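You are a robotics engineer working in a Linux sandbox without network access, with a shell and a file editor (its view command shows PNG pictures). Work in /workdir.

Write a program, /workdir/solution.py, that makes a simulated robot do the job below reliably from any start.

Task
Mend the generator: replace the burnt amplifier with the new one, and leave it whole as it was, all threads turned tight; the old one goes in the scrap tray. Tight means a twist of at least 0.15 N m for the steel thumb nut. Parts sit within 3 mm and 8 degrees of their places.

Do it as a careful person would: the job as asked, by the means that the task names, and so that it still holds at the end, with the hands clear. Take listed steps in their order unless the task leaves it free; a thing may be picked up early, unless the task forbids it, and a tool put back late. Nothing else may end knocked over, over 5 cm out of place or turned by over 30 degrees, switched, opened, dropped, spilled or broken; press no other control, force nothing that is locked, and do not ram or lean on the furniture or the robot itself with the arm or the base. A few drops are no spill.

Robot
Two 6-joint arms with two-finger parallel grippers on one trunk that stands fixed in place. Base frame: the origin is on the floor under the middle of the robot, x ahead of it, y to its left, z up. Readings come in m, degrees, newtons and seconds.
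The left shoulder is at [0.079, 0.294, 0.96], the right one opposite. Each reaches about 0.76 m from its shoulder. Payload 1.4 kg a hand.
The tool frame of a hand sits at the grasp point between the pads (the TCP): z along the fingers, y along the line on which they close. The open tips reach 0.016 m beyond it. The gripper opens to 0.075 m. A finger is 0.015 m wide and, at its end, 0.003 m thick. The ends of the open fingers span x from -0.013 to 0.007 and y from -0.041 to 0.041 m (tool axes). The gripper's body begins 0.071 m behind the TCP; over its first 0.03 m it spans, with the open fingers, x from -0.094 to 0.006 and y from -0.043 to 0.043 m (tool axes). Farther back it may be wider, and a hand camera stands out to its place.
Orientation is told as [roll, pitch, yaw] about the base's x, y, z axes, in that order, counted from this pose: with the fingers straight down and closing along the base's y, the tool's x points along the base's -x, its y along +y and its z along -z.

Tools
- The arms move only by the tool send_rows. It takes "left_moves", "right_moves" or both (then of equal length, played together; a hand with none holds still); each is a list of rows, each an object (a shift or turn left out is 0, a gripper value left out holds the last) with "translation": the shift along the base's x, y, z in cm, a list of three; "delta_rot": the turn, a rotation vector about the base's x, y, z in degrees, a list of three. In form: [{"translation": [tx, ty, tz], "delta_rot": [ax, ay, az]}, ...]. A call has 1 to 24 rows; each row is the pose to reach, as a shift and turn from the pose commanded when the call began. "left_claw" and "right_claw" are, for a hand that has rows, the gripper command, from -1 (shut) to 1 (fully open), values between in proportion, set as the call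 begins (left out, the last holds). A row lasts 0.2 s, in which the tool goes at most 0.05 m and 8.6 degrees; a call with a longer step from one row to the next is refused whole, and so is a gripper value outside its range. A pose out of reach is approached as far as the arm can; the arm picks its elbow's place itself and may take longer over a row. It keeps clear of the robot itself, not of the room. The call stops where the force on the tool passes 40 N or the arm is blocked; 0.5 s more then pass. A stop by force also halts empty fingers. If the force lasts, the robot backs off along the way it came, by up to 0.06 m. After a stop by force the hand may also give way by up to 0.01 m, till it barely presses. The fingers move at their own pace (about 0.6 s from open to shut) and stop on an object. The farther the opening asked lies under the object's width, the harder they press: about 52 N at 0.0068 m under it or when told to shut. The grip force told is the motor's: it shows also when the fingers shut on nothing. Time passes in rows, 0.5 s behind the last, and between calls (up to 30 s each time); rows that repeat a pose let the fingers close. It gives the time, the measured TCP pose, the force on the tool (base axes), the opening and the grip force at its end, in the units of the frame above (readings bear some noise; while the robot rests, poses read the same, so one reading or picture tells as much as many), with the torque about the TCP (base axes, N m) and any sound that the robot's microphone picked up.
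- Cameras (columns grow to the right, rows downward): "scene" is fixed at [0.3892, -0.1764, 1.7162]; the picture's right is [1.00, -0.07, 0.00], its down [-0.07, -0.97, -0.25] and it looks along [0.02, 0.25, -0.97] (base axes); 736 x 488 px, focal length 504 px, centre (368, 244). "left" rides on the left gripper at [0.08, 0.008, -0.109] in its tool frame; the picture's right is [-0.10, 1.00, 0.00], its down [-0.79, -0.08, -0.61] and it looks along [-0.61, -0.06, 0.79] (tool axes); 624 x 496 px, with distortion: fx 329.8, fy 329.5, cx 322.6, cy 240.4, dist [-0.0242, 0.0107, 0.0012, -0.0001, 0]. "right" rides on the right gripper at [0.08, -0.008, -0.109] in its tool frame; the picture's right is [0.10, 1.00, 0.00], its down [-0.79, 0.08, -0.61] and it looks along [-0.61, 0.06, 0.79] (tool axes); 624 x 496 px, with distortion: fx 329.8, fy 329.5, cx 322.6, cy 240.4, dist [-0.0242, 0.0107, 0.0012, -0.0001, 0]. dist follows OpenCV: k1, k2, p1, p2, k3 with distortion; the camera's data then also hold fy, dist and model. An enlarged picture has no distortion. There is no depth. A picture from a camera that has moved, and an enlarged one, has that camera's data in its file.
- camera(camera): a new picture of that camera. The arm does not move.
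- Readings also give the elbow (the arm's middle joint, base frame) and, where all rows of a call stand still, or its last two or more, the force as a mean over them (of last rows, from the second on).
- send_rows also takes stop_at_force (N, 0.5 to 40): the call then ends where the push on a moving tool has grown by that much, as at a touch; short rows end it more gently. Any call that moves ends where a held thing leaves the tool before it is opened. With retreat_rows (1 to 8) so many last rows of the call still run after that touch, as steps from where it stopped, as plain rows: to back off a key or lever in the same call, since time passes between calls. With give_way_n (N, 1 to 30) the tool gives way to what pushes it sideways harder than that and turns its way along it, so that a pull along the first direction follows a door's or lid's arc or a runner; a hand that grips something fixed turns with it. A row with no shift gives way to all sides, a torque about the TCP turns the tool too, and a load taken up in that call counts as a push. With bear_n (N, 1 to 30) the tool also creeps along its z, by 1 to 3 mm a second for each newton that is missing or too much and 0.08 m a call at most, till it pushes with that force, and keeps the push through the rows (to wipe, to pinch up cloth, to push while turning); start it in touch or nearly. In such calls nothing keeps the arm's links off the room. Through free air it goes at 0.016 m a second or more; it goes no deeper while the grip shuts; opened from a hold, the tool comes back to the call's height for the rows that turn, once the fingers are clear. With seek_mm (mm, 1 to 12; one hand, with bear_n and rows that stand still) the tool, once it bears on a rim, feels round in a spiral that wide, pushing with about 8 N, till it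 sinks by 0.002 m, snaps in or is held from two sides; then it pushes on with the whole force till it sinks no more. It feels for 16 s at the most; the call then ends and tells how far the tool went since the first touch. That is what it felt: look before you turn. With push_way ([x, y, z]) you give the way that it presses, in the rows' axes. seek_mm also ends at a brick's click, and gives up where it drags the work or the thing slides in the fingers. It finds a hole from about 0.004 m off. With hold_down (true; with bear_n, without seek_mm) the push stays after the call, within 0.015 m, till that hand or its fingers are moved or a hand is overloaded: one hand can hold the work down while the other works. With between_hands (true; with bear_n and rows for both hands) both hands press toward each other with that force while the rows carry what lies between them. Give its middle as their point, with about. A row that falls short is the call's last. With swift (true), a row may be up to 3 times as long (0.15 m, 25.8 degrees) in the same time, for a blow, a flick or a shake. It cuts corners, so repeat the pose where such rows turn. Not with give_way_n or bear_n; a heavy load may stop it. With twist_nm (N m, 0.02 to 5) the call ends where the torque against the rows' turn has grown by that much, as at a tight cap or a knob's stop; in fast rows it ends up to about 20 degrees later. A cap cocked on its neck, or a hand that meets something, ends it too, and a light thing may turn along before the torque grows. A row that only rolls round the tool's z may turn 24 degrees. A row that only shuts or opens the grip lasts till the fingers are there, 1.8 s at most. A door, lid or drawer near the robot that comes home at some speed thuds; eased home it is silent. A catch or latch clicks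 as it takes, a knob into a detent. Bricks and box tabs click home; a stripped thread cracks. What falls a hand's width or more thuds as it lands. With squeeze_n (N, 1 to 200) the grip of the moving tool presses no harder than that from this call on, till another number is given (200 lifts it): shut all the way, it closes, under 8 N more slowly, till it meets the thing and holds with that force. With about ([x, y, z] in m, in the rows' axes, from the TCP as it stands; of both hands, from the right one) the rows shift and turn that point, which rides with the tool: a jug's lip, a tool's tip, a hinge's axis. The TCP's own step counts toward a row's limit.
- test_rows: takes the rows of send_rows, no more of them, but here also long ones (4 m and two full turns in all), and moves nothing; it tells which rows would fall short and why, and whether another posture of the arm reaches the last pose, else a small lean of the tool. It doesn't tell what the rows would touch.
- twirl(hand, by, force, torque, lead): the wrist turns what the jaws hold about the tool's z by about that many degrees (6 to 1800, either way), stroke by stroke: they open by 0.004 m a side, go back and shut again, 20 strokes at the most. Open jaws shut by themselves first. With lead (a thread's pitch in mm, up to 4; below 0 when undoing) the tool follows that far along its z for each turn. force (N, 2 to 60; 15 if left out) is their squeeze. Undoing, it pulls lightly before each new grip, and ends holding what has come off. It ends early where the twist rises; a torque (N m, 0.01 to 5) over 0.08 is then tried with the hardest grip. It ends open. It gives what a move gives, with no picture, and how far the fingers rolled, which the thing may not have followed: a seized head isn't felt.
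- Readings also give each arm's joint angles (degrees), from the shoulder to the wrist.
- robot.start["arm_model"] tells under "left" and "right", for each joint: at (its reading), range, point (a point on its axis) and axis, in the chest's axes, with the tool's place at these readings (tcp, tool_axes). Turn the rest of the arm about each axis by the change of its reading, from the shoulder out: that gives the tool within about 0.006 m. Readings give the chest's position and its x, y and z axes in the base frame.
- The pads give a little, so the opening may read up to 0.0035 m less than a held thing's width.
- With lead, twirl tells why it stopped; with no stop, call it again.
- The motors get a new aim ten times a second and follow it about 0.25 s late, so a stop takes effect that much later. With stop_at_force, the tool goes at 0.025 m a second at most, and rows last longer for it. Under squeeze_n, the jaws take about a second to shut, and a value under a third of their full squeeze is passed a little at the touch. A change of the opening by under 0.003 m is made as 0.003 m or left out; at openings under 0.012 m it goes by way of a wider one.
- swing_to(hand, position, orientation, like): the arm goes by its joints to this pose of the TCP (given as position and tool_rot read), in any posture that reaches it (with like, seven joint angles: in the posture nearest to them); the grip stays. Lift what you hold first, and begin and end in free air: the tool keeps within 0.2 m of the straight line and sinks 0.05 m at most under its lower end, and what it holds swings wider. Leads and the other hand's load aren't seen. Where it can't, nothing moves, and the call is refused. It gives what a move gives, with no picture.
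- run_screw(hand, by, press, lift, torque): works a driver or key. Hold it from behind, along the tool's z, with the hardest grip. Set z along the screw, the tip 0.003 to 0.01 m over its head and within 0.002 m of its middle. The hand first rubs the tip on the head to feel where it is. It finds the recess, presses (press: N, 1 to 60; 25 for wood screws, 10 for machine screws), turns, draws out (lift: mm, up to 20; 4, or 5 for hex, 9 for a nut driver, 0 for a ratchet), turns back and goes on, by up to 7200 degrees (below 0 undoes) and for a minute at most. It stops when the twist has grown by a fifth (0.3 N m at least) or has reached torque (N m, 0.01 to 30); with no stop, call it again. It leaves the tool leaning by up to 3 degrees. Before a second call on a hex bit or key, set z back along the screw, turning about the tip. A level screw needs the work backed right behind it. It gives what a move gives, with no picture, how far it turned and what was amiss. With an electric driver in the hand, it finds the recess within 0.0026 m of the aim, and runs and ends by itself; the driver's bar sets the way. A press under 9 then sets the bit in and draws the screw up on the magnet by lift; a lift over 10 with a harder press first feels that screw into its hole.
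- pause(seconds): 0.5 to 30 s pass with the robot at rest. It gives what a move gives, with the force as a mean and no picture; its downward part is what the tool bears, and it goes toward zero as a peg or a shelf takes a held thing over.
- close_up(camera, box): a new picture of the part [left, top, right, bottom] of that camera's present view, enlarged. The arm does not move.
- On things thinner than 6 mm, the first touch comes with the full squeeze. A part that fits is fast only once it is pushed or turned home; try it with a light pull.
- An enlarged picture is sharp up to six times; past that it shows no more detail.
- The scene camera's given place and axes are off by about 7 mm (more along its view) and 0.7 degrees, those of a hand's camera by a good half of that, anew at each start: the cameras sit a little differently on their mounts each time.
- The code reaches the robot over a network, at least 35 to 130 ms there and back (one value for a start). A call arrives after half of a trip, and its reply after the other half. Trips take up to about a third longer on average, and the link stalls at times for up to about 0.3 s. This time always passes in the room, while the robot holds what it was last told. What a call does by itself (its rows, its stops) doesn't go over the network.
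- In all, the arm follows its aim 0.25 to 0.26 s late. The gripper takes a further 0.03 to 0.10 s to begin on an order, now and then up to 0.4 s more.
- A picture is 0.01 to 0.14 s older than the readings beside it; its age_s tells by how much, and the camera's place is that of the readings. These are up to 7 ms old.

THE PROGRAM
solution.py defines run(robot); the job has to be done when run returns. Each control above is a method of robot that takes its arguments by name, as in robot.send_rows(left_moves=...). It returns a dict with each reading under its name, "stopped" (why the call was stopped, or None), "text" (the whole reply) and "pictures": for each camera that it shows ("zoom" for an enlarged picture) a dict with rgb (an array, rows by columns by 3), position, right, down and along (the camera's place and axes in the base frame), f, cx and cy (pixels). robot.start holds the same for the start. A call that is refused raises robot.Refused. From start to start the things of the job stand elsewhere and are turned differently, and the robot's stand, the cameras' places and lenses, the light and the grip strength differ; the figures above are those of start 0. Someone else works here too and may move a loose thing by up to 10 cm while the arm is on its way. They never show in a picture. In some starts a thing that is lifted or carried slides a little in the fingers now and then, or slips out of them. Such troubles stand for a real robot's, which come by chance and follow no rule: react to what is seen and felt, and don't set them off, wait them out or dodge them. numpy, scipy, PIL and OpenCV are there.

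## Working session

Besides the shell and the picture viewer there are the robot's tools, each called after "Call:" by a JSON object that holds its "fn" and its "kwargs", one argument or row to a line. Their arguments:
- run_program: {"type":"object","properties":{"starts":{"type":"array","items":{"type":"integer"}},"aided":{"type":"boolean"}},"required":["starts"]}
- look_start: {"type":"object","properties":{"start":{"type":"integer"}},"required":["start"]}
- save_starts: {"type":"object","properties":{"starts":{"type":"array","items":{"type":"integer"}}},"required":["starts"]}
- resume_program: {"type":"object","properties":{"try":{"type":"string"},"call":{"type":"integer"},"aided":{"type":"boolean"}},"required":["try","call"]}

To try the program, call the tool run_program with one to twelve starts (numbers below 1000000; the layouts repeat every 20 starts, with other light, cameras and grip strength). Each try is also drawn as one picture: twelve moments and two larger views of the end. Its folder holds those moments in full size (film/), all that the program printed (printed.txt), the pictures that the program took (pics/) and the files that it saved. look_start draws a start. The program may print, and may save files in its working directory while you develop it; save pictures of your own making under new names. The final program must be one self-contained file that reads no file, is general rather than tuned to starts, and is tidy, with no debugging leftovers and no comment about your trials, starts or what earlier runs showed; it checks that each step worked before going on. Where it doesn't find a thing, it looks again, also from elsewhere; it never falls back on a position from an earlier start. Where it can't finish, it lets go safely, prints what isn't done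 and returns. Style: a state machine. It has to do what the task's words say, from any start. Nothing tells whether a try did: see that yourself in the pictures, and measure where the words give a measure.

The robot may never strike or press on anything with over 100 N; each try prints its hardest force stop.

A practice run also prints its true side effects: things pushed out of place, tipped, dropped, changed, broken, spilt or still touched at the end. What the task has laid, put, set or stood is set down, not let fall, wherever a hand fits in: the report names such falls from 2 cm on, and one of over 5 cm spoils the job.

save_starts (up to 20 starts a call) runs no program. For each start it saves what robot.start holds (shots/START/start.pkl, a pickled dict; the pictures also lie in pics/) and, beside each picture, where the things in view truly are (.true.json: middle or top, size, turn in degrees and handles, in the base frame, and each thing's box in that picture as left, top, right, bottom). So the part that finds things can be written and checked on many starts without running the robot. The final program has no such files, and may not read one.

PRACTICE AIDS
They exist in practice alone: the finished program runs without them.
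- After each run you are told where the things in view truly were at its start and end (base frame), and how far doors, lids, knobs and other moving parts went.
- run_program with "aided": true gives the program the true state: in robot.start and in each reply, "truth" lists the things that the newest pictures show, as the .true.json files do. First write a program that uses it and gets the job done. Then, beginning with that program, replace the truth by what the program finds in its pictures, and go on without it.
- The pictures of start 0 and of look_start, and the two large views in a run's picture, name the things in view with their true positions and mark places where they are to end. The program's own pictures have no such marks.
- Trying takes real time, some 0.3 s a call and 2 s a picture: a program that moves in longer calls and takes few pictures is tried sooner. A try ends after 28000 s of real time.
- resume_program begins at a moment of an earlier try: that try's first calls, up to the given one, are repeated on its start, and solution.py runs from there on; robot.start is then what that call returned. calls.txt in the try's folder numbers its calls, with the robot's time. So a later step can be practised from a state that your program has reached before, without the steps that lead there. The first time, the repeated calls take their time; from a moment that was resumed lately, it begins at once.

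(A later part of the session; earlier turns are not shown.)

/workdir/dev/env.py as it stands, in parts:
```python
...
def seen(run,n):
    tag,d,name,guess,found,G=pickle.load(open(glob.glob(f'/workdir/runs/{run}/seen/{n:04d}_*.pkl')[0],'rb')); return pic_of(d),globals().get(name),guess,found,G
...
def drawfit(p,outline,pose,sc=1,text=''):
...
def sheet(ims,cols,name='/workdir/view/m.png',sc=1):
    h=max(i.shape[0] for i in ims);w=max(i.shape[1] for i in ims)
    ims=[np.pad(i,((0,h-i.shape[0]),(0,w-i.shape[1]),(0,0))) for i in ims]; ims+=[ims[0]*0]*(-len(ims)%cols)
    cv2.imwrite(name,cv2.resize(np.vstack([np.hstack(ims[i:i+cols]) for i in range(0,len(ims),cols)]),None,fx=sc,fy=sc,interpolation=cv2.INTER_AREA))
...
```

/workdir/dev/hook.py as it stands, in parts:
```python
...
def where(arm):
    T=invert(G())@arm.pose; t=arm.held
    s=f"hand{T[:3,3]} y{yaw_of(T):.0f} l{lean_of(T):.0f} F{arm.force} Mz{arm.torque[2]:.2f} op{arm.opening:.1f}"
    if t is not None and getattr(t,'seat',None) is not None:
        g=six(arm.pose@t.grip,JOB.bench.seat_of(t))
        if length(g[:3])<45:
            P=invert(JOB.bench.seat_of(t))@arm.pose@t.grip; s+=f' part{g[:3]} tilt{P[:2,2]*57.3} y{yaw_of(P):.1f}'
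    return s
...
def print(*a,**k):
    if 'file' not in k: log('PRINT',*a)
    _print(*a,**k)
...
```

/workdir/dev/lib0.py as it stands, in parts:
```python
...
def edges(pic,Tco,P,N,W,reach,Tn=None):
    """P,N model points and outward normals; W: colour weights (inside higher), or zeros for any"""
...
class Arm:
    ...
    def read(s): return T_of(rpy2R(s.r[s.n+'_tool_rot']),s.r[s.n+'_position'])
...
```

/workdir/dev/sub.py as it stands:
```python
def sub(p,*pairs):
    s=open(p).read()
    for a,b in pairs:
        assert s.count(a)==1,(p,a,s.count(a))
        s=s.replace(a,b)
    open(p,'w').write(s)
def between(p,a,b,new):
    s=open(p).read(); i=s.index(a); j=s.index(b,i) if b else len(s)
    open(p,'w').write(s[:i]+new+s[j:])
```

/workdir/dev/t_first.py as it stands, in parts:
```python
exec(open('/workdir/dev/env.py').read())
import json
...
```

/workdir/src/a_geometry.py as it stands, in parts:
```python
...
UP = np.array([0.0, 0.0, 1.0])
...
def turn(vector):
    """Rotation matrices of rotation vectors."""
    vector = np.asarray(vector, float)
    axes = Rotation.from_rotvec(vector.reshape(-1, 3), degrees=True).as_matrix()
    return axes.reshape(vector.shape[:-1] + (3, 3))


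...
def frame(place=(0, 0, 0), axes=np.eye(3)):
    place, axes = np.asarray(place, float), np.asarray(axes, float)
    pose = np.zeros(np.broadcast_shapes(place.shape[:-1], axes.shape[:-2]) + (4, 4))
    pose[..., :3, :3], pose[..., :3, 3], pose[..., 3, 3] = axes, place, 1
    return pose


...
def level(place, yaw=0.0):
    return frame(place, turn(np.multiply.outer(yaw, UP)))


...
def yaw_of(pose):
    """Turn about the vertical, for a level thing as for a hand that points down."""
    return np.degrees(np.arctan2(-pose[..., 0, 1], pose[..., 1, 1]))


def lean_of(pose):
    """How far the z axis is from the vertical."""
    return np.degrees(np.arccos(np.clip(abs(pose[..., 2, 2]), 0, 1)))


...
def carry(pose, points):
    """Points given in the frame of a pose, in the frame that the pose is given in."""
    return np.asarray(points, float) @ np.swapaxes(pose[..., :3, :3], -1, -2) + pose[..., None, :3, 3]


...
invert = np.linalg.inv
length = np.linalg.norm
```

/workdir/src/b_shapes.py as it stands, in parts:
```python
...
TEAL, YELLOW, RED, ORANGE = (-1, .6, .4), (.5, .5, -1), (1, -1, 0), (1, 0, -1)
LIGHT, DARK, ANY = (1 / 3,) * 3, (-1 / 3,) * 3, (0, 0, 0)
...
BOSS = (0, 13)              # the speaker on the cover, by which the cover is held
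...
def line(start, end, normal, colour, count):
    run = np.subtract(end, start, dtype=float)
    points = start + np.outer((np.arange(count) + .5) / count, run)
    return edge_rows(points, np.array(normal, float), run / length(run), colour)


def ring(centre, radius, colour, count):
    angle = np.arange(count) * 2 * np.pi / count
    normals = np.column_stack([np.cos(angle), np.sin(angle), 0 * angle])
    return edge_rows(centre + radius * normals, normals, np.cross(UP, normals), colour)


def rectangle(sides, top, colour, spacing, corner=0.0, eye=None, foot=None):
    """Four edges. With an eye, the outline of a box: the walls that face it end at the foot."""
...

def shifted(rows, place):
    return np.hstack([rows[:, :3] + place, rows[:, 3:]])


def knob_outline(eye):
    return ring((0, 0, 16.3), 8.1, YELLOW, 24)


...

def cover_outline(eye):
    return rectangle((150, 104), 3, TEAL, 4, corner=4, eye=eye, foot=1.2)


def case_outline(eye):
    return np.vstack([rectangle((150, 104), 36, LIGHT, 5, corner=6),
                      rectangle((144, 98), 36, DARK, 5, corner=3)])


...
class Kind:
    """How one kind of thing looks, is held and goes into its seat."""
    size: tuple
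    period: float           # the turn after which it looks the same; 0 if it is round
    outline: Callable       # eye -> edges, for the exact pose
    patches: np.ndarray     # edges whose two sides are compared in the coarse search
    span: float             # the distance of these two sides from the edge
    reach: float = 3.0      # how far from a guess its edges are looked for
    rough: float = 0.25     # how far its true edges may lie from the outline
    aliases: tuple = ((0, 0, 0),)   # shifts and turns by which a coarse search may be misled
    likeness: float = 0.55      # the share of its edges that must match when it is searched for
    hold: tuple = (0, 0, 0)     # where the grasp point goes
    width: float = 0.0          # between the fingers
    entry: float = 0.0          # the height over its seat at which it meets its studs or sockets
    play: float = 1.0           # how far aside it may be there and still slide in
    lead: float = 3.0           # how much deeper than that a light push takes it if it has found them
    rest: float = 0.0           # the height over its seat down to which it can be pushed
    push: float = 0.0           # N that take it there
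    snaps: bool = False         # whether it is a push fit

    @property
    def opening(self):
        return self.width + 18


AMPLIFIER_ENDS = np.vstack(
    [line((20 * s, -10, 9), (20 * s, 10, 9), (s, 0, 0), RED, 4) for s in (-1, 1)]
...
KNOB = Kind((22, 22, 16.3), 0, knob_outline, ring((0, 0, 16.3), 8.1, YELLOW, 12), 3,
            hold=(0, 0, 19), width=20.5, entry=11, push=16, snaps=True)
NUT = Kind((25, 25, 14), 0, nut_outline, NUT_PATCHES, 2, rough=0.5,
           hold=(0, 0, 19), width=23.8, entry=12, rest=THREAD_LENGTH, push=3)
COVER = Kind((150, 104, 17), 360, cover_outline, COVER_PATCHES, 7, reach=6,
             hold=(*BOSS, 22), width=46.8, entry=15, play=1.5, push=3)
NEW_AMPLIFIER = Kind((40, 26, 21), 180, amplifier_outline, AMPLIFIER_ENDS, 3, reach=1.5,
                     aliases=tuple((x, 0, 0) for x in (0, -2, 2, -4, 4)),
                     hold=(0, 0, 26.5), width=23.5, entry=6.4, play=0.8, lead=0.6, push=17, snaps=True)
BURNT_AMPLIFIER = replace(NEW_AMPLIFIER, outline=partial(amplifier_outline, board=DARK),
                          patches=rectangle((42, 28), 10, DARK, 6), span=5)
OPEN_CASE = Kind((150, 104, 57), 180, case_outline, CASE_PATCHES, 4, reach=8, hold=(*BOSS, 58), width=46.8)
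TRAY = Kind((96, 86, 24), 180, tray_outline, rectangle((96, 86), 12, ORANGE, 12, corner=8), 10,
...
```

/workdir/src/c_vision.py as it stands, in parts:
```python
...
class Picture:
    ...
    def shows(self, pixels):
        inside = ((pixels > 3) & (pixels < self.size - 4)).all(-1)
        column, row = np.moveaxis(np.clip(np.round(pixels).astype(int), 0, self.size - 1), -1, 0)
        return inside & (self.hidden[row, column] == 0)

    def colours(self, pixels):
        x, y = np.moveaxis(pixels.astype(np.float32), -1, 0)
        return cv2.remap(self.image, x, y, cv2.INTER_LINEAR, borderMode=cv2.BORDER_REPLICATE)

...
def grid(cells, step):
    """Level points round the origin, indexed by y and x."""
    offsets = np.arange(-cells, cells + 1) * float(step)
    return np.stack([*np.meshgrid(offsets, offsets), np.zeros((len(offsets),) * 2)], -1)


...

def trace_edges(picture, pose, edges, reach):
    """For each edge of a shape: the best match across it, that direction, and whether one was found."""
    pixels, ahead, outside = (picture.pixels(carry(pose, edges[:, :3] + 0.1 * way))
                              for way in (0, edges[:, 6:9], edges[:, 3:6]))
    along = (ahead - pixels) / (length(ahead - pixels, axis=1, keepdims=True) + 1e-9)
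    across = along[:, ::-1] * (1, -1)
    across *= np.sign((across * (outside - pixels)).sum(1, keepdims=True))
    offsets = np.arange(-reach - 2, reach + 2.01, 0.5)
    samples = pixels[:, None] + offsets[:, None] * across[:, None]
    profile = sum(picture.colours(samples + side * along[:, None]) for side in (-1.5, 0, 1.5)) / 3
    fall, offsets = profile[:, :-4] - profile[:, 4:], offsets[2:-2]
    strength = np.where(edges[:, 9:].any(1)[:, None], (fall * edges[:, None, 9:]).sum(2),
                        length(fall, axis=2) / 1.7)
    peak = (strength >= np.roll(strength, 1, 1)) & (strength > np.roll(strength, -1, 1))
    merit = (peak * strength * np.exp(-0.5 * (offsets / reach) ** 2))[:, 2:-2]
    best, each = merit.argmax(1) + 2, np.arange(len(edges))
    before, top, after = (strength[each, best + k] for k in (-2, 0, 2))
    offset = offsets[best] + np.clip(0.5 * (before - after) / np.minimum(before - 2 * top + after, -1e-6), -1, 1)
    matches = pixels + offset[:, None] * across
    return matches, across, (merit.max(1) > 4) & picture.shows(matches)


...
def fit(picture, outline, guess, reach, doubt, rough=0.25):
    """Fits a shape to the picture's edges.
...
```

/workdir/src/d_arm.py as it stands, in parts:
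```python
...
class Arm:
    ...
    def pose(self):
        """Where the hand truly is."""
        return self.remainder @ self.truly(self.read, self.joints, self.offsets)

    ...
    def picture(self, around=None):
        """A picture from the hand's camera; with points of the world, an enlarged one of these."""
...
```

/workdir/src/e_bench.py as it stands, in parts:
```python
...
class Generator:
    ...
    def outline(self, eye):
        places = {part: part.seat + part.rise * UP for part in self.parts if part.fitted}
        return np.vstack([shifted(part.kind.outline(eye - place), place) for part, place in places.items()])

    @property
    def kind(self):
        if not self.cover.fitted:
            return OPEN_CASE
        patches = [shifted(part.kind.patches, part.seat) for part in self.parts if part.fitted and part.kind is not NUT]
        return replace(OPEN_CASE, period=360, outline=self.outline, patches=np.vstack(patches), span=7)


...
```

View /workdir/view/m.png

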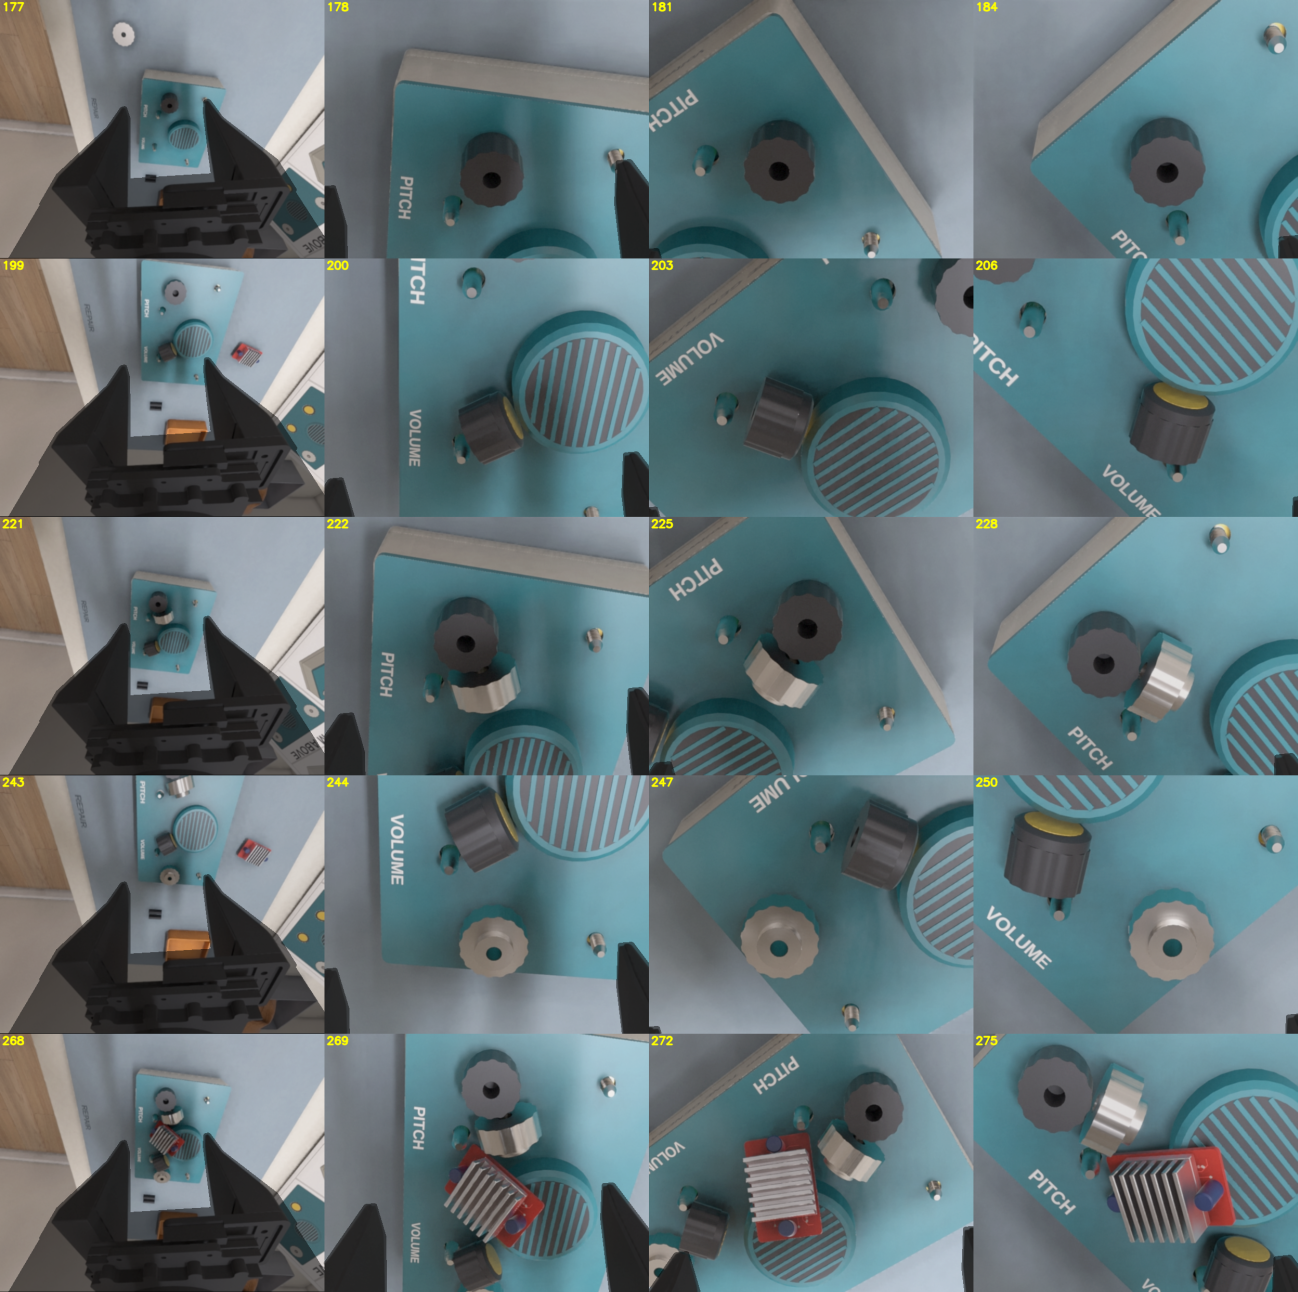

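```bash
cd /workdir && cat > dev/anyview.py <<'E'
def contour(eye, radius, low, high, colour, rims=False):
    """The edges that bound a cylinder as seen from the eye; with rims, all of the face in view too."""
    facing, aside = np.arctan2(eye[1], eye[0]), np.arccos(radius / max(length(eye[:2]), radius))
    normals = [np.array([np.cos(angle), np.sin(angle), 0]) for angle in (facing - aside, facing + aside)]
    count = round((high - low) / 1.6 * length(eye[:2]) / length(eye))
    rows = [line(radius * normal + low * UP, radius * normal + high * UP, normal, colour, count) for normal in normals]
    for height, way in ((low, -1), (high, 1)):
        rim = ring((0, 0, height), radius, colour, round(3.6 * radius))
        flank_shows, face_shows = rim[:, 3:6] @ eye > radius, way * (eye[2] - height) > 0
        rim[:, 5] = way * (1 - 2 * (flank_shows & face_shows)) * 0 + way * (not face_shows or ~flank_shows)
        rows.append(rim[(flank_shows != face_shows) | (rims and face_shows)])
    return np.vstack(rows)


def clear_of(rows, eye, radius, height):
    """The edges that a disc at that height does not hide from the eye."""
    share = (height - rows[:, 2:3]) / (eye[2] - rows[:, 2:3])
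    return rows[(share[:, 0] < 0) | (length(rows[:, :2] + share * (eye[:2] - rows[:, :2]), axis=1) > radius)]


def whole_knob(eye):
    rows, slope = [contour(eye, KR, 0, KH, DARK)], (eye[2] - 8) / length(eye)
    if slope > 0.1:
        rows.append(knob_outline(eye))
    if slope < -0.3:
        rows.append(ring((0, 0, 0), KB, DARK, 14))
    return np.vstack(rows)


def whole_nut(eye):
    rows = [contour(eye, NR, HH, 14, ANY, True), clear_of(contour(eye, HR, 0, HH, ANY, True), eye, NR, HH)]
    if abs(eye[2] - 7) > 0.3 * length(eye):
        rows.append(ring((0, 0, 14 * (eye[2] > 7)), 2.8, DARK, 14))
    return np.vstack(rows)


def lying(outline, lie, eye):
    rows, axes = outline(carry(invert(lie), [eye])[0]), lie[:3, :3].T
    return np.hstack([carry(lie, rows[:, :3]), rows[:, 3:6] @ axes, rows[:, 6:9] @ axes, rows[:, 9:]])
KR,KH,KB,HR,HH,NR=10.6,14.3,3,6.2,4,12.25
E
cat > /tmp/a.py <<'E'
exec(open('/workdir/dev/env.py').read()); exec(open('/workdir/dev/anyview.py').read())
# manual centres in the sheet -> pixels
C={178:(492,172),181:(780,163),184:(1167,165),200:(490,428),203:(782,418),206:(1172,425),222:(486,690),225:(782,673),228:(1166,678),244:(494,943),247:(780,938),250:(1171,936)}
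ims=[]
for n,(x,y) in C.items():
    p,k,g,f,G=seen('034_start58',n); u=np.array([x%324.5,y%258])/.52
    d=p.pose[:3,:3]@np.r_[(u-p.centre)/p.focal,1]; c=p.pose[:3,3]+d*(48-p.pose[2,3])/d[2]
    shape,H,R,w=(whole_knob,16.3,10.3,7.5) if k is KNOB else (whole_nut,14,12,9)
    res=[]
    for nm,lie,yaws in (('up',np.eye(4),[0]),('side',frame((-w,0,R),turn((0,90,0))),range(0,360,20)),('head',frame((0,0,H),turn((0,180,0))),[0])):
        o=partial(lying,shape,lie); best=None
        for yaw in yaws:
            F=fit(p,o,level(c*(1,1,0)+39*UP,yaw),3,[10,10,10,3,3,20 if nm=='side' else .01],.5); N=len(o(carry(invert(F.pose),p.pose[None,:3,3])[0]))
            if best is None or F.matched>best[0]: best=(F.matched,N,nm,F,o)
        res.append(best)
    b=max(res,key=lambda r:r[0]); print(n,[(r[2],round(r[0],2),r[1]) for r in res],carry(invert(G),[b[3].pose[:3,3]])[0],round(float(yaw_of(b[3].pose))),round(float(lean_of(b[3].pose))))
    im=drawfit(p,b[4],b[3].pose,2,''); x,y=(u*2).astype(int); im=np.pad(im,((200,200),(200,200),(0,0)))[y:y+400,x:x+400].copy(); cv2.putText(im,f'{n} {b[2]}',(4,20),0,.7,(0,255,255),2); ims.append(im)
sheet(ims,3)
E
python3 /tmp/a.py
```

```text
178 [('up', np.float64(0.66), 70), ('side', np.float64(0.5), 78), ('head', np.float64(1.0), 60)] [-53.9 -15.7  42.4] 0 0
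181 [('up', np.float64(0.56), 70), ('side', np.float64(0.39), 56), ('head', np.float64(0.88), 60)] [-53.6 -16.   41.2] 0 0
184 [('up', np.float64(0.57), 70), ('side', np.float64(0.35), 78), ('head', np.float64(0.9), 60)] [-52.9 -16.4  42.3] 0 0
200 [('up', np.float64(0.31), 70), ('side', np.float64(0.7), 80), ('head', np.float64(0.32), 60)] [ 17.6 -17.8  38.2] 75 3
203 [('up', np.float64(0.33), 70), ('side', np.float64(0.82), 56), ('head', np.float64(0.33), 60)] [ 14.9 -16.8  42.1] 77 1
206 [('up', np.float64(0.37), 70), ('side', np.float64(0.79), 78), ('head', np.float64(0.38), 60)] [ 16.7 -17.7  41.8] 78 2
222 [('up', np.float64(0.25), 84), ('side', np.float64(0.36), 91), ('head', np.float64(0.27), 108)] [-28.4  -9.3  33. ] 74 0
225 [('up', np.float64(0.33), 84), ('side', np.float64(0.68), 103), ('head', np.float64(0.25), 106)] [-38.5  -6.5  34.4] 156 3
228 [('up', np.float64(0.24), 85), ('side', np.float64(0.52), 90), ('head', np.float64(0.26), 109)] [-33.  -13.7  27.9] 148 3
244 [('up', np.float64(0.81), 85), ('side', np.float64(0.41), 115), ('head', np.float64(0.75), 109)] [58.3 -9.1 35.8] 0 1
247 [('up', np.float64(0.76), 83), ('side', np.float64(0.44), 97), ('head', np.float64(0.7), 109)] [58.8 -8.5 35.1] 0 1
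250 [('up', np.float64(0.82), 82), ('side', np.float64(0.45), 88), ('head', np.float64(0.75), 108)] [ 59.4 -10.8  36.7] 0 0
```

View /workdir/view/m.png

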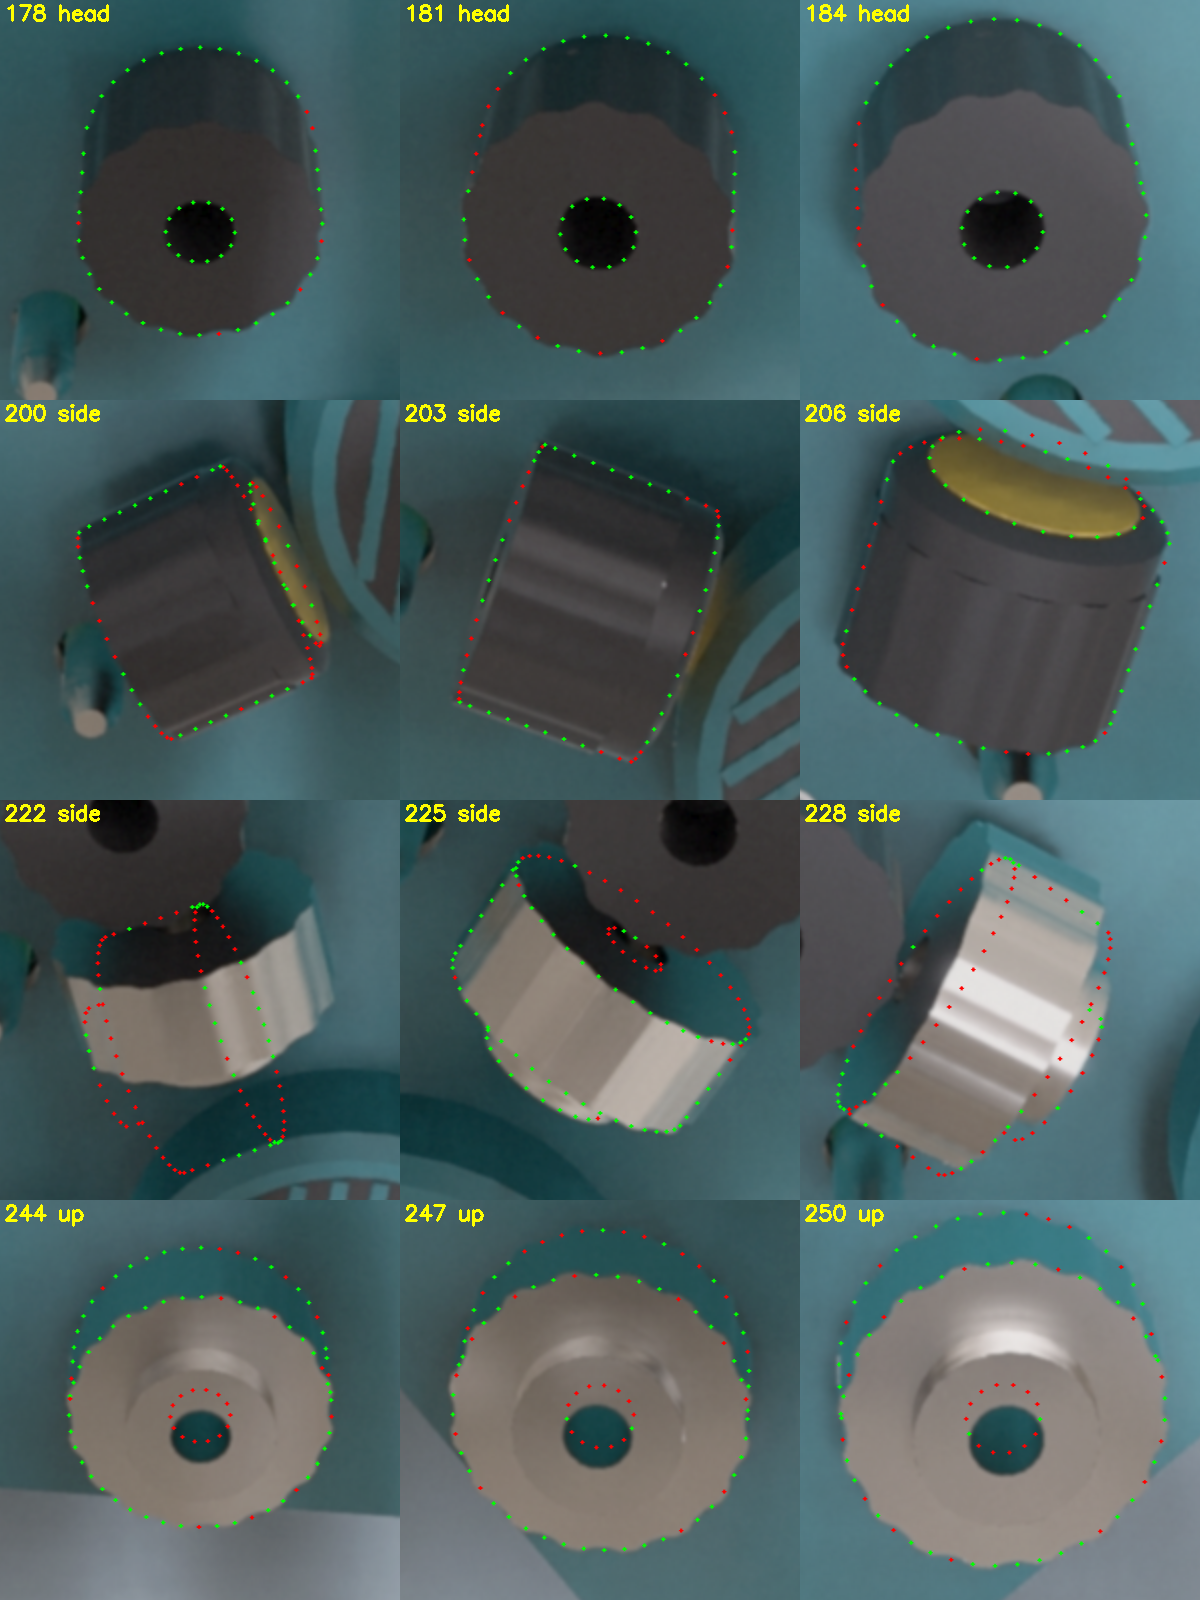

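```bash
cd /workdir && cat > /tmp/e.py <<'E'
exec(open('dev/sub.py').read())
sub('src/b_shapes.py',
("def shifted(rows, place):\n    return np.hstack([rows[:, :3] + place, rows[:, 3:]])\n",
'''def cylinder(radius, low, high, colour, eye, face=False):
    """The outline of a cylinder as seen from the eye; with face, also all round the end that shows."""
    facing, aside = np.arctan2(eye[1], eye[0]), np.arccos(radius / max(length(eye[:2]), radius))
    count = round((high - low) / 1.6 * length(eye[:2]) / length(eye))
    rows = [line(radius * normal + low * UP, radius * normal + high * UP, normal, colour, count)
            for normal in turn(np.outer(np.degrees([facing - aside, facing + aside]), UP))[..., 0]]
    for height, way in ((low, -1), (high, 1)):
        rim = ring((0, 0, height), radius, colour, round(3.6 * radius))
        flank_shows, end_shows = rim[:, 3:6] @ eye > radius, way * (eye[2] - height) > 0
        rim[:, 5] = way
        rows.append(rim[(flank_shows != end_shows) | (face and end_shows)])
    return np.vstack(rows)


def posed(rows, pose):
    axes = pose[:3, :3].T
    return np.hstack([carry(pose, rows[:, :3]), rows[:, 3:6] @ axes, rows[:, 6:9] @ axes, rows[:, 9:]])


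def outline_at(pose, outline, eye):
    return posed(outline(carry(invert(pose), [eye])[0]), pose)
'''),
("def cover_outline(eye):",
'''def whole_knob_outline(eye):
    rows, slope = [cylinder(10.75, 0, 15, DARK, eye)], (eye[2] - 8) / length(eye)
    if slope > 0.1:
        rows.append(knob_outline(eye))
    if slope < -0.3:
        rows.append(ring((0, 0, 0), 3.05, DARK, 20))
    return np.vstack(rows)


def whole_nut_outline(eye):
    rows, slope = [cylinder(12.25, 5, 14, ANY, eye, face=True)], (eye[2] - 7) / length(eye)
    if abs(slope) > 0.3:
        rows.append(ring((0, 0, 14 * (slope > 0)), 2.8, DARK, 24))
    if -0.7 < slope < 0.3:
        hub = ring((0, 0, 0), 6.9, ANY, 30)
        rows.append(hub[hub[:, 3:6] @ eye > 0])
    return np.vstack(rows)


def cover_outline(eye):'''))
sub('src/c_vision.py',
('''def trace_edges(picture, pose, edges, reach):
    """For each edge of a shape: the best match across it, that direction, and whether one was found."""
    pixels, ahead, outside = (picture.pixels(carry(pose, edges[:, :3] + 0.1 * way))
                              for way in (0, edges[:, 6:9], edges[:, 3:6]))
    along = (ahead - pixels) / (length(ahead - pixels, axis=1, keepdims=True) + 1e-9)
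    across = along[:, ::-1] * (1, -1)
    across *= np.sign((across * (outside - pixels)).sum(1, keepdims=True))
''',
'''def project_edges(picture, pose, edges):
    """For each edge of a shape: its pixel, and the directions along it and outwards across it."""
    pixels, ahead, outside = (picture.pixels(carry(pose, edges[:, :3] + 0.1 * way))
                              for way in (0, edges[:, 6:9], edges[:, 3:6]))
    along = (ahead - pixels) / (length(ahead - pixels, axis=1, keepdims=True) + 1e-9)
    across = along[:, ::-1] * (1, -1)
    return pixels, along, across * np.sign((across * (outside - pixels)).sum(1, keepdims=True))


def slide(picture, edges, span, pose, radius):
    """Slides a shape across the view, whichever way it lies; gives the best score and the pose for it."""
    pixels, _, across = project_edges(picture, pose, edges)
    scale = picture.focal[0] / carry(invert(picture.pose), [pose[:3, 3]])[0, 2]
    shifts = grid(int(radius / span), span).reshape(-1, 3)
    inner, outer = (picture.colours(pixels[:, None] + scale * (shifts[:, :2] + s * span * across[:, None])) + 6
                    for s in (-1, 1))
    fall = np.log(inner / outer)
    contrast = np.where(edges[:, 9:].any(1)[:, None], (fall * edges[:, None, 9:]).sum(2), length(fall, axis=2))
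    scores = np.tanh(2.5 * contrast).mean(0)
    return scores.max(), frame(picture.pose[:3, :3] @ shifts[scores.argmax()]) @ pose


def trace_edges(picture, pose, edges, reach):
    """For each edge of a shape: the best match across it, that direction, and whether one was found."""
    pixels, along, across = project_edges(picture, pose, edges)
'''))
sub('src/e_bench.py',
('''        places = {part: part.seat + part.rise * UP for part in self.parts if part.fitted}
        return np.vstack([shifted(part.kind.outline(eye - place), place) for part, place in places.items()])
''','''        return np.vstack([outline_at(frame(part.seat + part.rise * UP), part.kind.outline, eye)
                          for part in self.parts if part.fitted])
'''),
("[shifted(part.kind.patches, part.seat) for part in self.parts if part.fitted and part.kind is not NUT]",
"[posed(part.kind.patches, frame(part.seat))\n                   for part in self.parts if part.fitted and part.kind is not NUT]"))
E
python3 /tmp/e.py
cat > /tmp/a.py <<'E'
exec(open('/workdir/dev/env.py').read())
C={178:(492,172),181:(780,163),184:(1167,165),200:(490,428),203:(782,418),206:(1172,425),222:(486,690),225:(782,673),228:(1166,678),244:(494,943),247:(780,938),250:(1171,936)}
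ims=[]
for n,(x,y) in C.items():
    p,k,g,f,G=seen('034_start58',n); u=np.array([x%324.5,y%258])/.52
    d=p.pose[:3,:3]@np.r_[(u-p.centre)/p.focal,1]; c=p.pose[:3,3]+d*(48-p.pose[2,3])/d[2]
    shape,H,R,w=(whole_knob_outline,16.3,10.3,7.5) if k is KNOB else (whole_nut_outline,14,12,9.5)
    res=[]; t0=time.time()
    for nm,lie,yaws in (('up',np.eye(4),[0]),('side',frame((-w,0,R),turn((0,90,0))),range(0,360,12)),('head',frame((0,0,H),turn((0,180,0))),[0])):
        o=partial(outline_at,lie,shape); st=[]
        for yaw in yaws:
            P=level(c*(1,1,0)+39*UP+(3,-3,0),yaw); st.append(slide(p,o(carry(invert(P),p.pose[None,:3,3])[0]),1,P,9))
        st.sort(key=lambda s:-s[0])
        fs=[fit(p,o,s[1],2,[10,10,10,3,3,20 if nm=='side' else .01],.5) for s in st[:6]]; F=max(fs,key=lambda f:f.matched)
        res.append((F.matched,st[0][0],nm,F,o,fs.index(F) if len(fs)<2 else [f is F for f in fs].index(True)))
    b=max(res,key=lambda r:r[0]); print(n,[f'{r[2]} {r[0]:.2f} {r[1]:.2f} #{r[5]}' for r in res],carry(invert(G),[b[3].pose[:3,3]])[0],round(float(yaw_of(b[3].pose))),round(float(lean_of(b[3].pose))),round(time.time()-t0,1))
    im=drawfit(p,b[4],b[3].pose,2,''); x,y=(u*2).astype(int); im=np.pad(im,((200,200),(200,200),(0,0)))[y:y+400,x:x+400].copy(); cv2.putText(im,f'{n} {b[2]}',(4,20),0,.7,(0,255,255),2); ims.append(im)
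sheet(ims[3:],3)
E
python3 /tmp/a.py
```

```text
178 ['up 0.66 0.53 #0', 'side 0.48 0.49 #2', 'head 1.00 0.86 #0'] [-52.  -15.4  39.6] 0 1 0.2
181 ['up 0.56 0.46 #0', 'side 0.38 0.43 #0', 'head 0.90 0.79 #0'] [-52.5 -14.6  38. ] 0 1 0.2
184 ['up 0.59 0.48 #0', 'side 0.42 0.49 #0', 'head 0.91 0.81 #0'] [-51.6 -17.2  39.5] 0 1 0.2
200 ['up 0.32 0.34 #0', 'side 0.74 0.48 #4', 'head 0.29 0.33 #0'] [ 23.6 -17.6  26.1] -106 2 0.2
203 ['up 0.25 0.28 #0', 'side 0.37 0.40 #2', 'head 0.33 0.31 #0'] [ 14.4 -13.1  38.9] 75 0 0.2
206 ['up 0.34 0.42 #0', 'side 0.91 0.76 #0', 'head 0.31 0.34 #0'] [ 17.6 -18.8  39.7] 77 1 0.2
222 ['up 0.32 0.55 #0', 'side 0.48 0.66 #5', 'head 0.33 0.60 #0'] [-38.3 -10.6  34.8] 157 0 0.2
225 ['up 0.27 0.53 #0', 'side 0.58 0.77 #5', 'head 0.43 0.54 #0'] [-41.   -7.7  35.9] 157 0 0.3
228 ['up 0.36 0.49 #0', 'side 0.69 0.85 #0', 'head 0.34 0.47 #0'] [-41.2  -9.7  42.4] 157 0 0.2
244 ['up 0.73 0.77 #0', 'side 0.39 0.59 #4', 'head 0.87 0.92 #0'] [58.6 -9.  40. ] 0 1 0.2
247 ['up 0.67 0.78 #0', 'side 0.41 0.58 #4', 'head 0.87 0.92 #0'] [58.8 -8.5 39.8] 0 2 0.2
250 ['up 0.76 0.85 #0', 'side 0.44 0.57 #5', 'head 0.91 0.91 #0'] [ 59.7 -11.   40.9] 0 1 0.2
```

View /workdir/view/m.png

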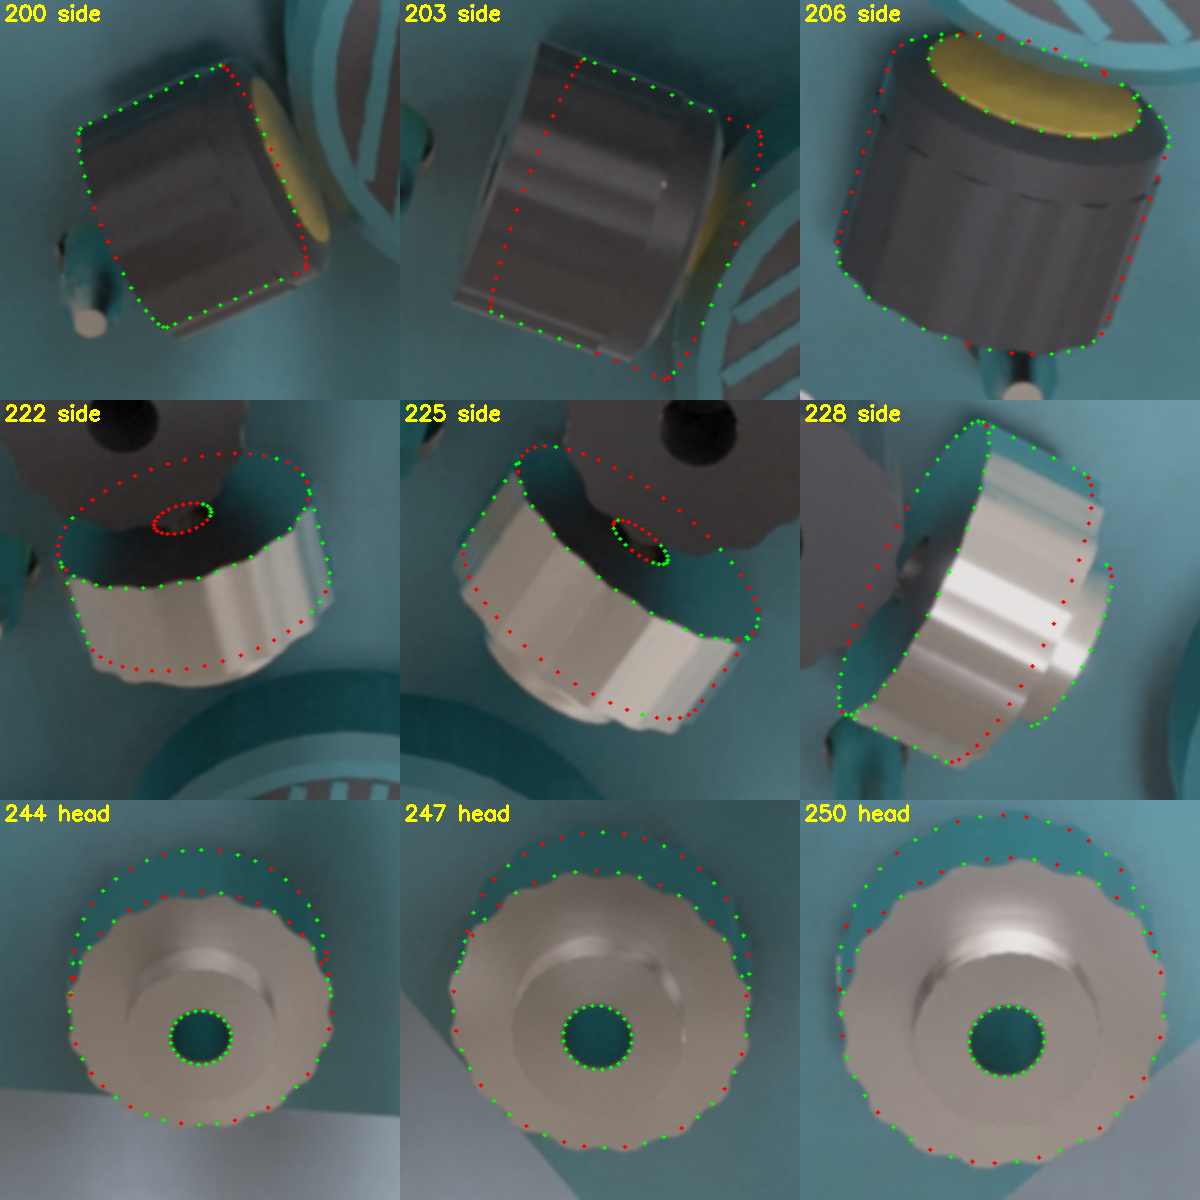

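```bash
cd /workdir && cat > /tmp/e.py <<'E'
exec(open('dev/sub.py').read())
sub('src/b_shapes.py',
("cylinder(10.75, 0, 15, DARK, eye)","cylinder(10.75, 0, 15, ANY, eye)"),
("cylinder(12.25, 5, 14,","cylinder(12.25, 4, 14,"),
("def case_outline(eye):",'''def whole_cover_outline(eye):
    return np.vstack([cover_outline(eye), ring((*BOSS, 17), 21, np.negative(TEAL), 40)])


def case_outline(eye):'''),
("    snaps: bool = False         # whether it is a push fit\n",
'''    snaps: bool = False         # whether it is a push fit
    attitudes: tuple = ()       # the ways in which it may lie after a fall, each a kind of its own
    tilt: float = 0.0           # of such a kind: how far it has toppled about its y axis
    slants: tuple = ()          # and by how much it may lean on something besides
'''),
('''AMPLIFIER_ENDS = np.vstack(''',
'''def toppled(kind, outline, body, colour):
    """A round part upright, on its side and upside down; body: the two ends of its widest piece."""
    kind = replace(kind, outline=outline, reach=2, rough=0.5)
    radius, height, waist = kind.width / 2, kind.size[2], np.mean(body)
    lying = lambda place, tilt, **changes: replace(
        kind, tilt=tilt, outline=partial(outline_at, frame(place, turn((0, tilt, 0))), outline), **changes)
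    return (kind,
            lying((-waist, 0, radius), 90, period=360, size=(2 * waist, *kind.size[:2]), span=3,
                  patches=rectangle((np.ptp(body) + 2, kind.width), radius, colour, 4)),
            lying((0, 0, height), 180, span=3, patches=ring((0, 0, height - waist), radius + 1, colour, 16)))


AMPLIFIER_ENDS = np.vstack('''),
('''OPEN_CASE = Kind(''',
'''KNOB.attitudes = toppled(KNOB, whole_knob_outline, (0, 15), DARK)
NUT.attitudes = toppled(NUT, whole_nut_outline, (4, 14), ANY)
COVER.attitudes = (replace(COVER, outline=whole_cover_outline, slants=(12, 24, 36), reach=9),)
NEW_AMPLIFIER.attitudes = (replace(NEW_AMPLIFIER, slants=(15, 30)),)
BURNT_AMPLIFIER.attitudes = (replace(BURNT_AMPLIFIER, slants=(15, 30)),)
OPEN_CASE = Kind('''))
E
python3 /tmp/e.py; grep -n "aim\b" src/*.py | head -0; cat runs/033_start50/log.txt | tail -40 | cut -c1-170; ls runs/033_start50/seen | tail -40 | tr '\n' ' '
```

```text
#197   440s  take cover
#197   440s PRINT Trouble in 'lift off the cover': no hand can get at the cover.
#197   440s ===== LIFT_COVER
#198   440s TRUTH cover [([-61, 81, 33], 19, 30)]
#198   440s rescue cover
#198   440s  inspect L cover
#201   443s   measure: cover False m=0.53 s=1.00 G[-42.7  78.9  -8.1 -21.3  11.4  22.6] d[ 17.8 -10.9  -8.1]
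#202   443s   measure: cover False m=0.47 s=0.92 G[ 7.5 -5.  -8.   0.2  0.1  0.3] d[  7.  -14.7 -20.8]
#203   443s   measure: cover False m=0.28 s=0.96 G[-30.9  54.   15.7   1.8  -3.3 127.6] d[0.3 2.2 2.9]
#204   443s   measure: cover False m=0.11 s=0.74 G[-64.7  -2.1  11.2   0.2   0.2 131.6] d[ 2.2  1.3 -1.6]
#205   443s   measure: cover False m=0.13 s=0.75 G[ 72.3   2.8   8.7  -0.2  -0.8 161.1] d[-0.3  0.5 -4.1]
#206   443s   measure: cover False m=0.14 s=0.93 G[ 37.2  42.3  -7.3  -1.3   4.5 -92.8] d[  2.  -12.5 -20.1]
#209   448s   measure: cover True m=0.99 s=0.79 G[-72.8  71.4  26.1 -28.8  -4.5  19. ] d[-7.  -7.4 26.1]
#209   448s  take cover
#209   448s   taking: left yaw45 lean0
#209   448s   inspect L cover
#212   451s    measure: cover False m=0.45 s=1.00 G[-68.5  64.8   2.6   2.5  -4.5  20.4] d[-6.5 -1.6  2.6]
#213   451s    measure: cover False m=0.52 s=0.52 G[-146.7   38.     1.3   -0.5    0.9 -161.3] d[ 1.5 -4.4  1.3]
#214   451s    measure: cover False m=0.33 s=0.89 G[ -0.3  32.    5.6  -0.9  -4.1 131.2] d[ 4.7 -4.4 -7.2]
#215   451s    measure: cover False m=0.20 s=1.00 G[-67.6  -2.9   0.8   4.8  -6.9 110.7] d[  3.4  -3.6 -12. ]
#216   451s    measure: cover False m=0.10 s=0.86 G[ -5.2 -47.1   3.2  -0.3   0.6  52. ] d[ 0.8 -5.7 -9.6]
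#217   451s    measure: cover False m=0.49 s=1.00 G[ -69.6   61.1   25.1   -6.8   -8.1 -159.9] d[ 0.9 10.9 12.3]
#220   456s    measure: cover True m=1.00 s=1.00 G[-73.3  70.4  26.4 -29.   -4.8  18.7] d[-8.7 -8.3 26.4]
#220   456s   taking: left yaw45 lean0
#222   460s   measure: cover False m=0.19 s=0.79 G[-75.   73.4  20.9   0.   -0.   14.6] d[ 0.9  3.3 -5.4]
#222   460s PRINT Trouble in 'lift off the cover': the cover has been moved.
#222   460s ===== LIFT_COVER
#223   460s TRUTH cover [([-61, 81, 33], 19, 30)]
#223   460s rescue cover
#223   460s  inspect L cover
#226   463s   measure: cover True m=0.57 s=1.00 G[-68.1  65.   -0.1   0.7   0.9  18.8] d[-5.  -1.3 -0.1]
#226   463s  take cover
#226   463s   taking: left yaw60 lean0
#226   463s   inspect L cover
#229   465s    measure: cover True m=0.57 s=1.00 G[-68.6  65.5  -3.8  -0.3   0.9  18.8] d[-4.6 -0.9 -3.8]
#229   465s   taking: left yaw60 lean0
#231   471s   measure: cover False m=0.28 s=0.78 G[-75.6  65.    1.6   0.2   0.1  15.7] d[-5.3  4.7  5.4]
#231   471s PRINT Trouble in 'lift off the cover': the cover has been moved.
#232   475s PRINT Not done: lift off the cover; lay the burnt amplifier in the scrap tray; plug in the new amplifier; put the cover on; turn the nuts on tight; push the k
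#232   475s ===== END
0015_match.pkl 0017_chart.pkl 0020_match.pkl 0021_chart.pkl 0021_match.pkl 0023_chart.pkl 0025_chart.pkl 0027_chart.pkl 0029_chart.pkl 0042_match.pkl 0051_match.pkl 0063_match.pkl 0115_match.pkl 0171_match.pkl 0188_match.pkl 0189_match.pkl 0190_match.pkl 0191_match.pkl 0192_match.pkl 0193_match.pkl 0194_match.pkl 0197_match.pkl 0201_match.pkl 0202_match.pkl 0203_match.pkl 0204_match.pkl 0205_match.pkl 0206_match.pkl 0209_match.pkl 0212_match.pkl 0213_match.pkl 0214_match.pkl 0215_match.pkl 0216_match.pkl 0217_match.pkl 0220_match.pkl 0222_match.pkl 0226_match.pkl 0229_match.pkl 0231_match.pkl 
```

```bash
cd /workdir && grep -h -B0 "measure:.*False" runs/03[23]_start*/log.txt | grep -v "cover False" | awk '{$1="";$2="";print}' | cut -c1-60 | sort | awk '{print $2,$3,$4,$5,$6}' | uniq -c | head -50; grep -h "taking:" runs/033_start*/log.txt | awk '{print $NF}' | sort | uniq -c
```

```text
     16     
      1 burnt amplifier False m=0.12 s=1.00
      1 burnt amplifier False m=0.15 s=1.00
      1 burnt amplifier False m=0.16 s=1.00
      1 burnt amplifier False m=0.24 s=1.00
      1 burnt amplifier False m=0.26 s=1.00
      2 burnt amplifier False m=0.30 s=1.00
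      1 burnt amplifier False m=0.38 s=1.00
      1 generator False m=0.09 s=1.00 G[506.2
      1 generator False m=0.20 s=1.00 G[756.3
      1 generator False m=0.21 s=1.00 G[518.2
      1 generator False m=0.22 s=1.00 G[695.4
      1 generator False m=0.32 s=1.00 G[542.5
      1 generator False m=0.32 s=1.00 G[646.
      1 generator False m=0.32 s=1.00 G[703.3
      1 left nut False m=0.02 s=1.00
      1 new amplifier False m=0.01 s=1.00
      1 new amplifier False m=0.02 s=1.00
      1 new amplifier False m=0.06 s=1.00
      1 new amplifier False m=0.09 s=1.00
      1 new amplifier False m=0.10 s=1.00
      1 new amplifier False m=0.17 s=1.00
      1 new amplifier False m=0.19 s=1.00
      1 new amplifier False m=0.20 s=1.00
      1 new amplifier False m=0.21 s=1.00
      1 new amplifier False m=0.35 s=1.00
    246 lean0
      1 lean10
      5 lean14
      4 lean21
      3 lean22
      3 lean28
      6 lean7
```

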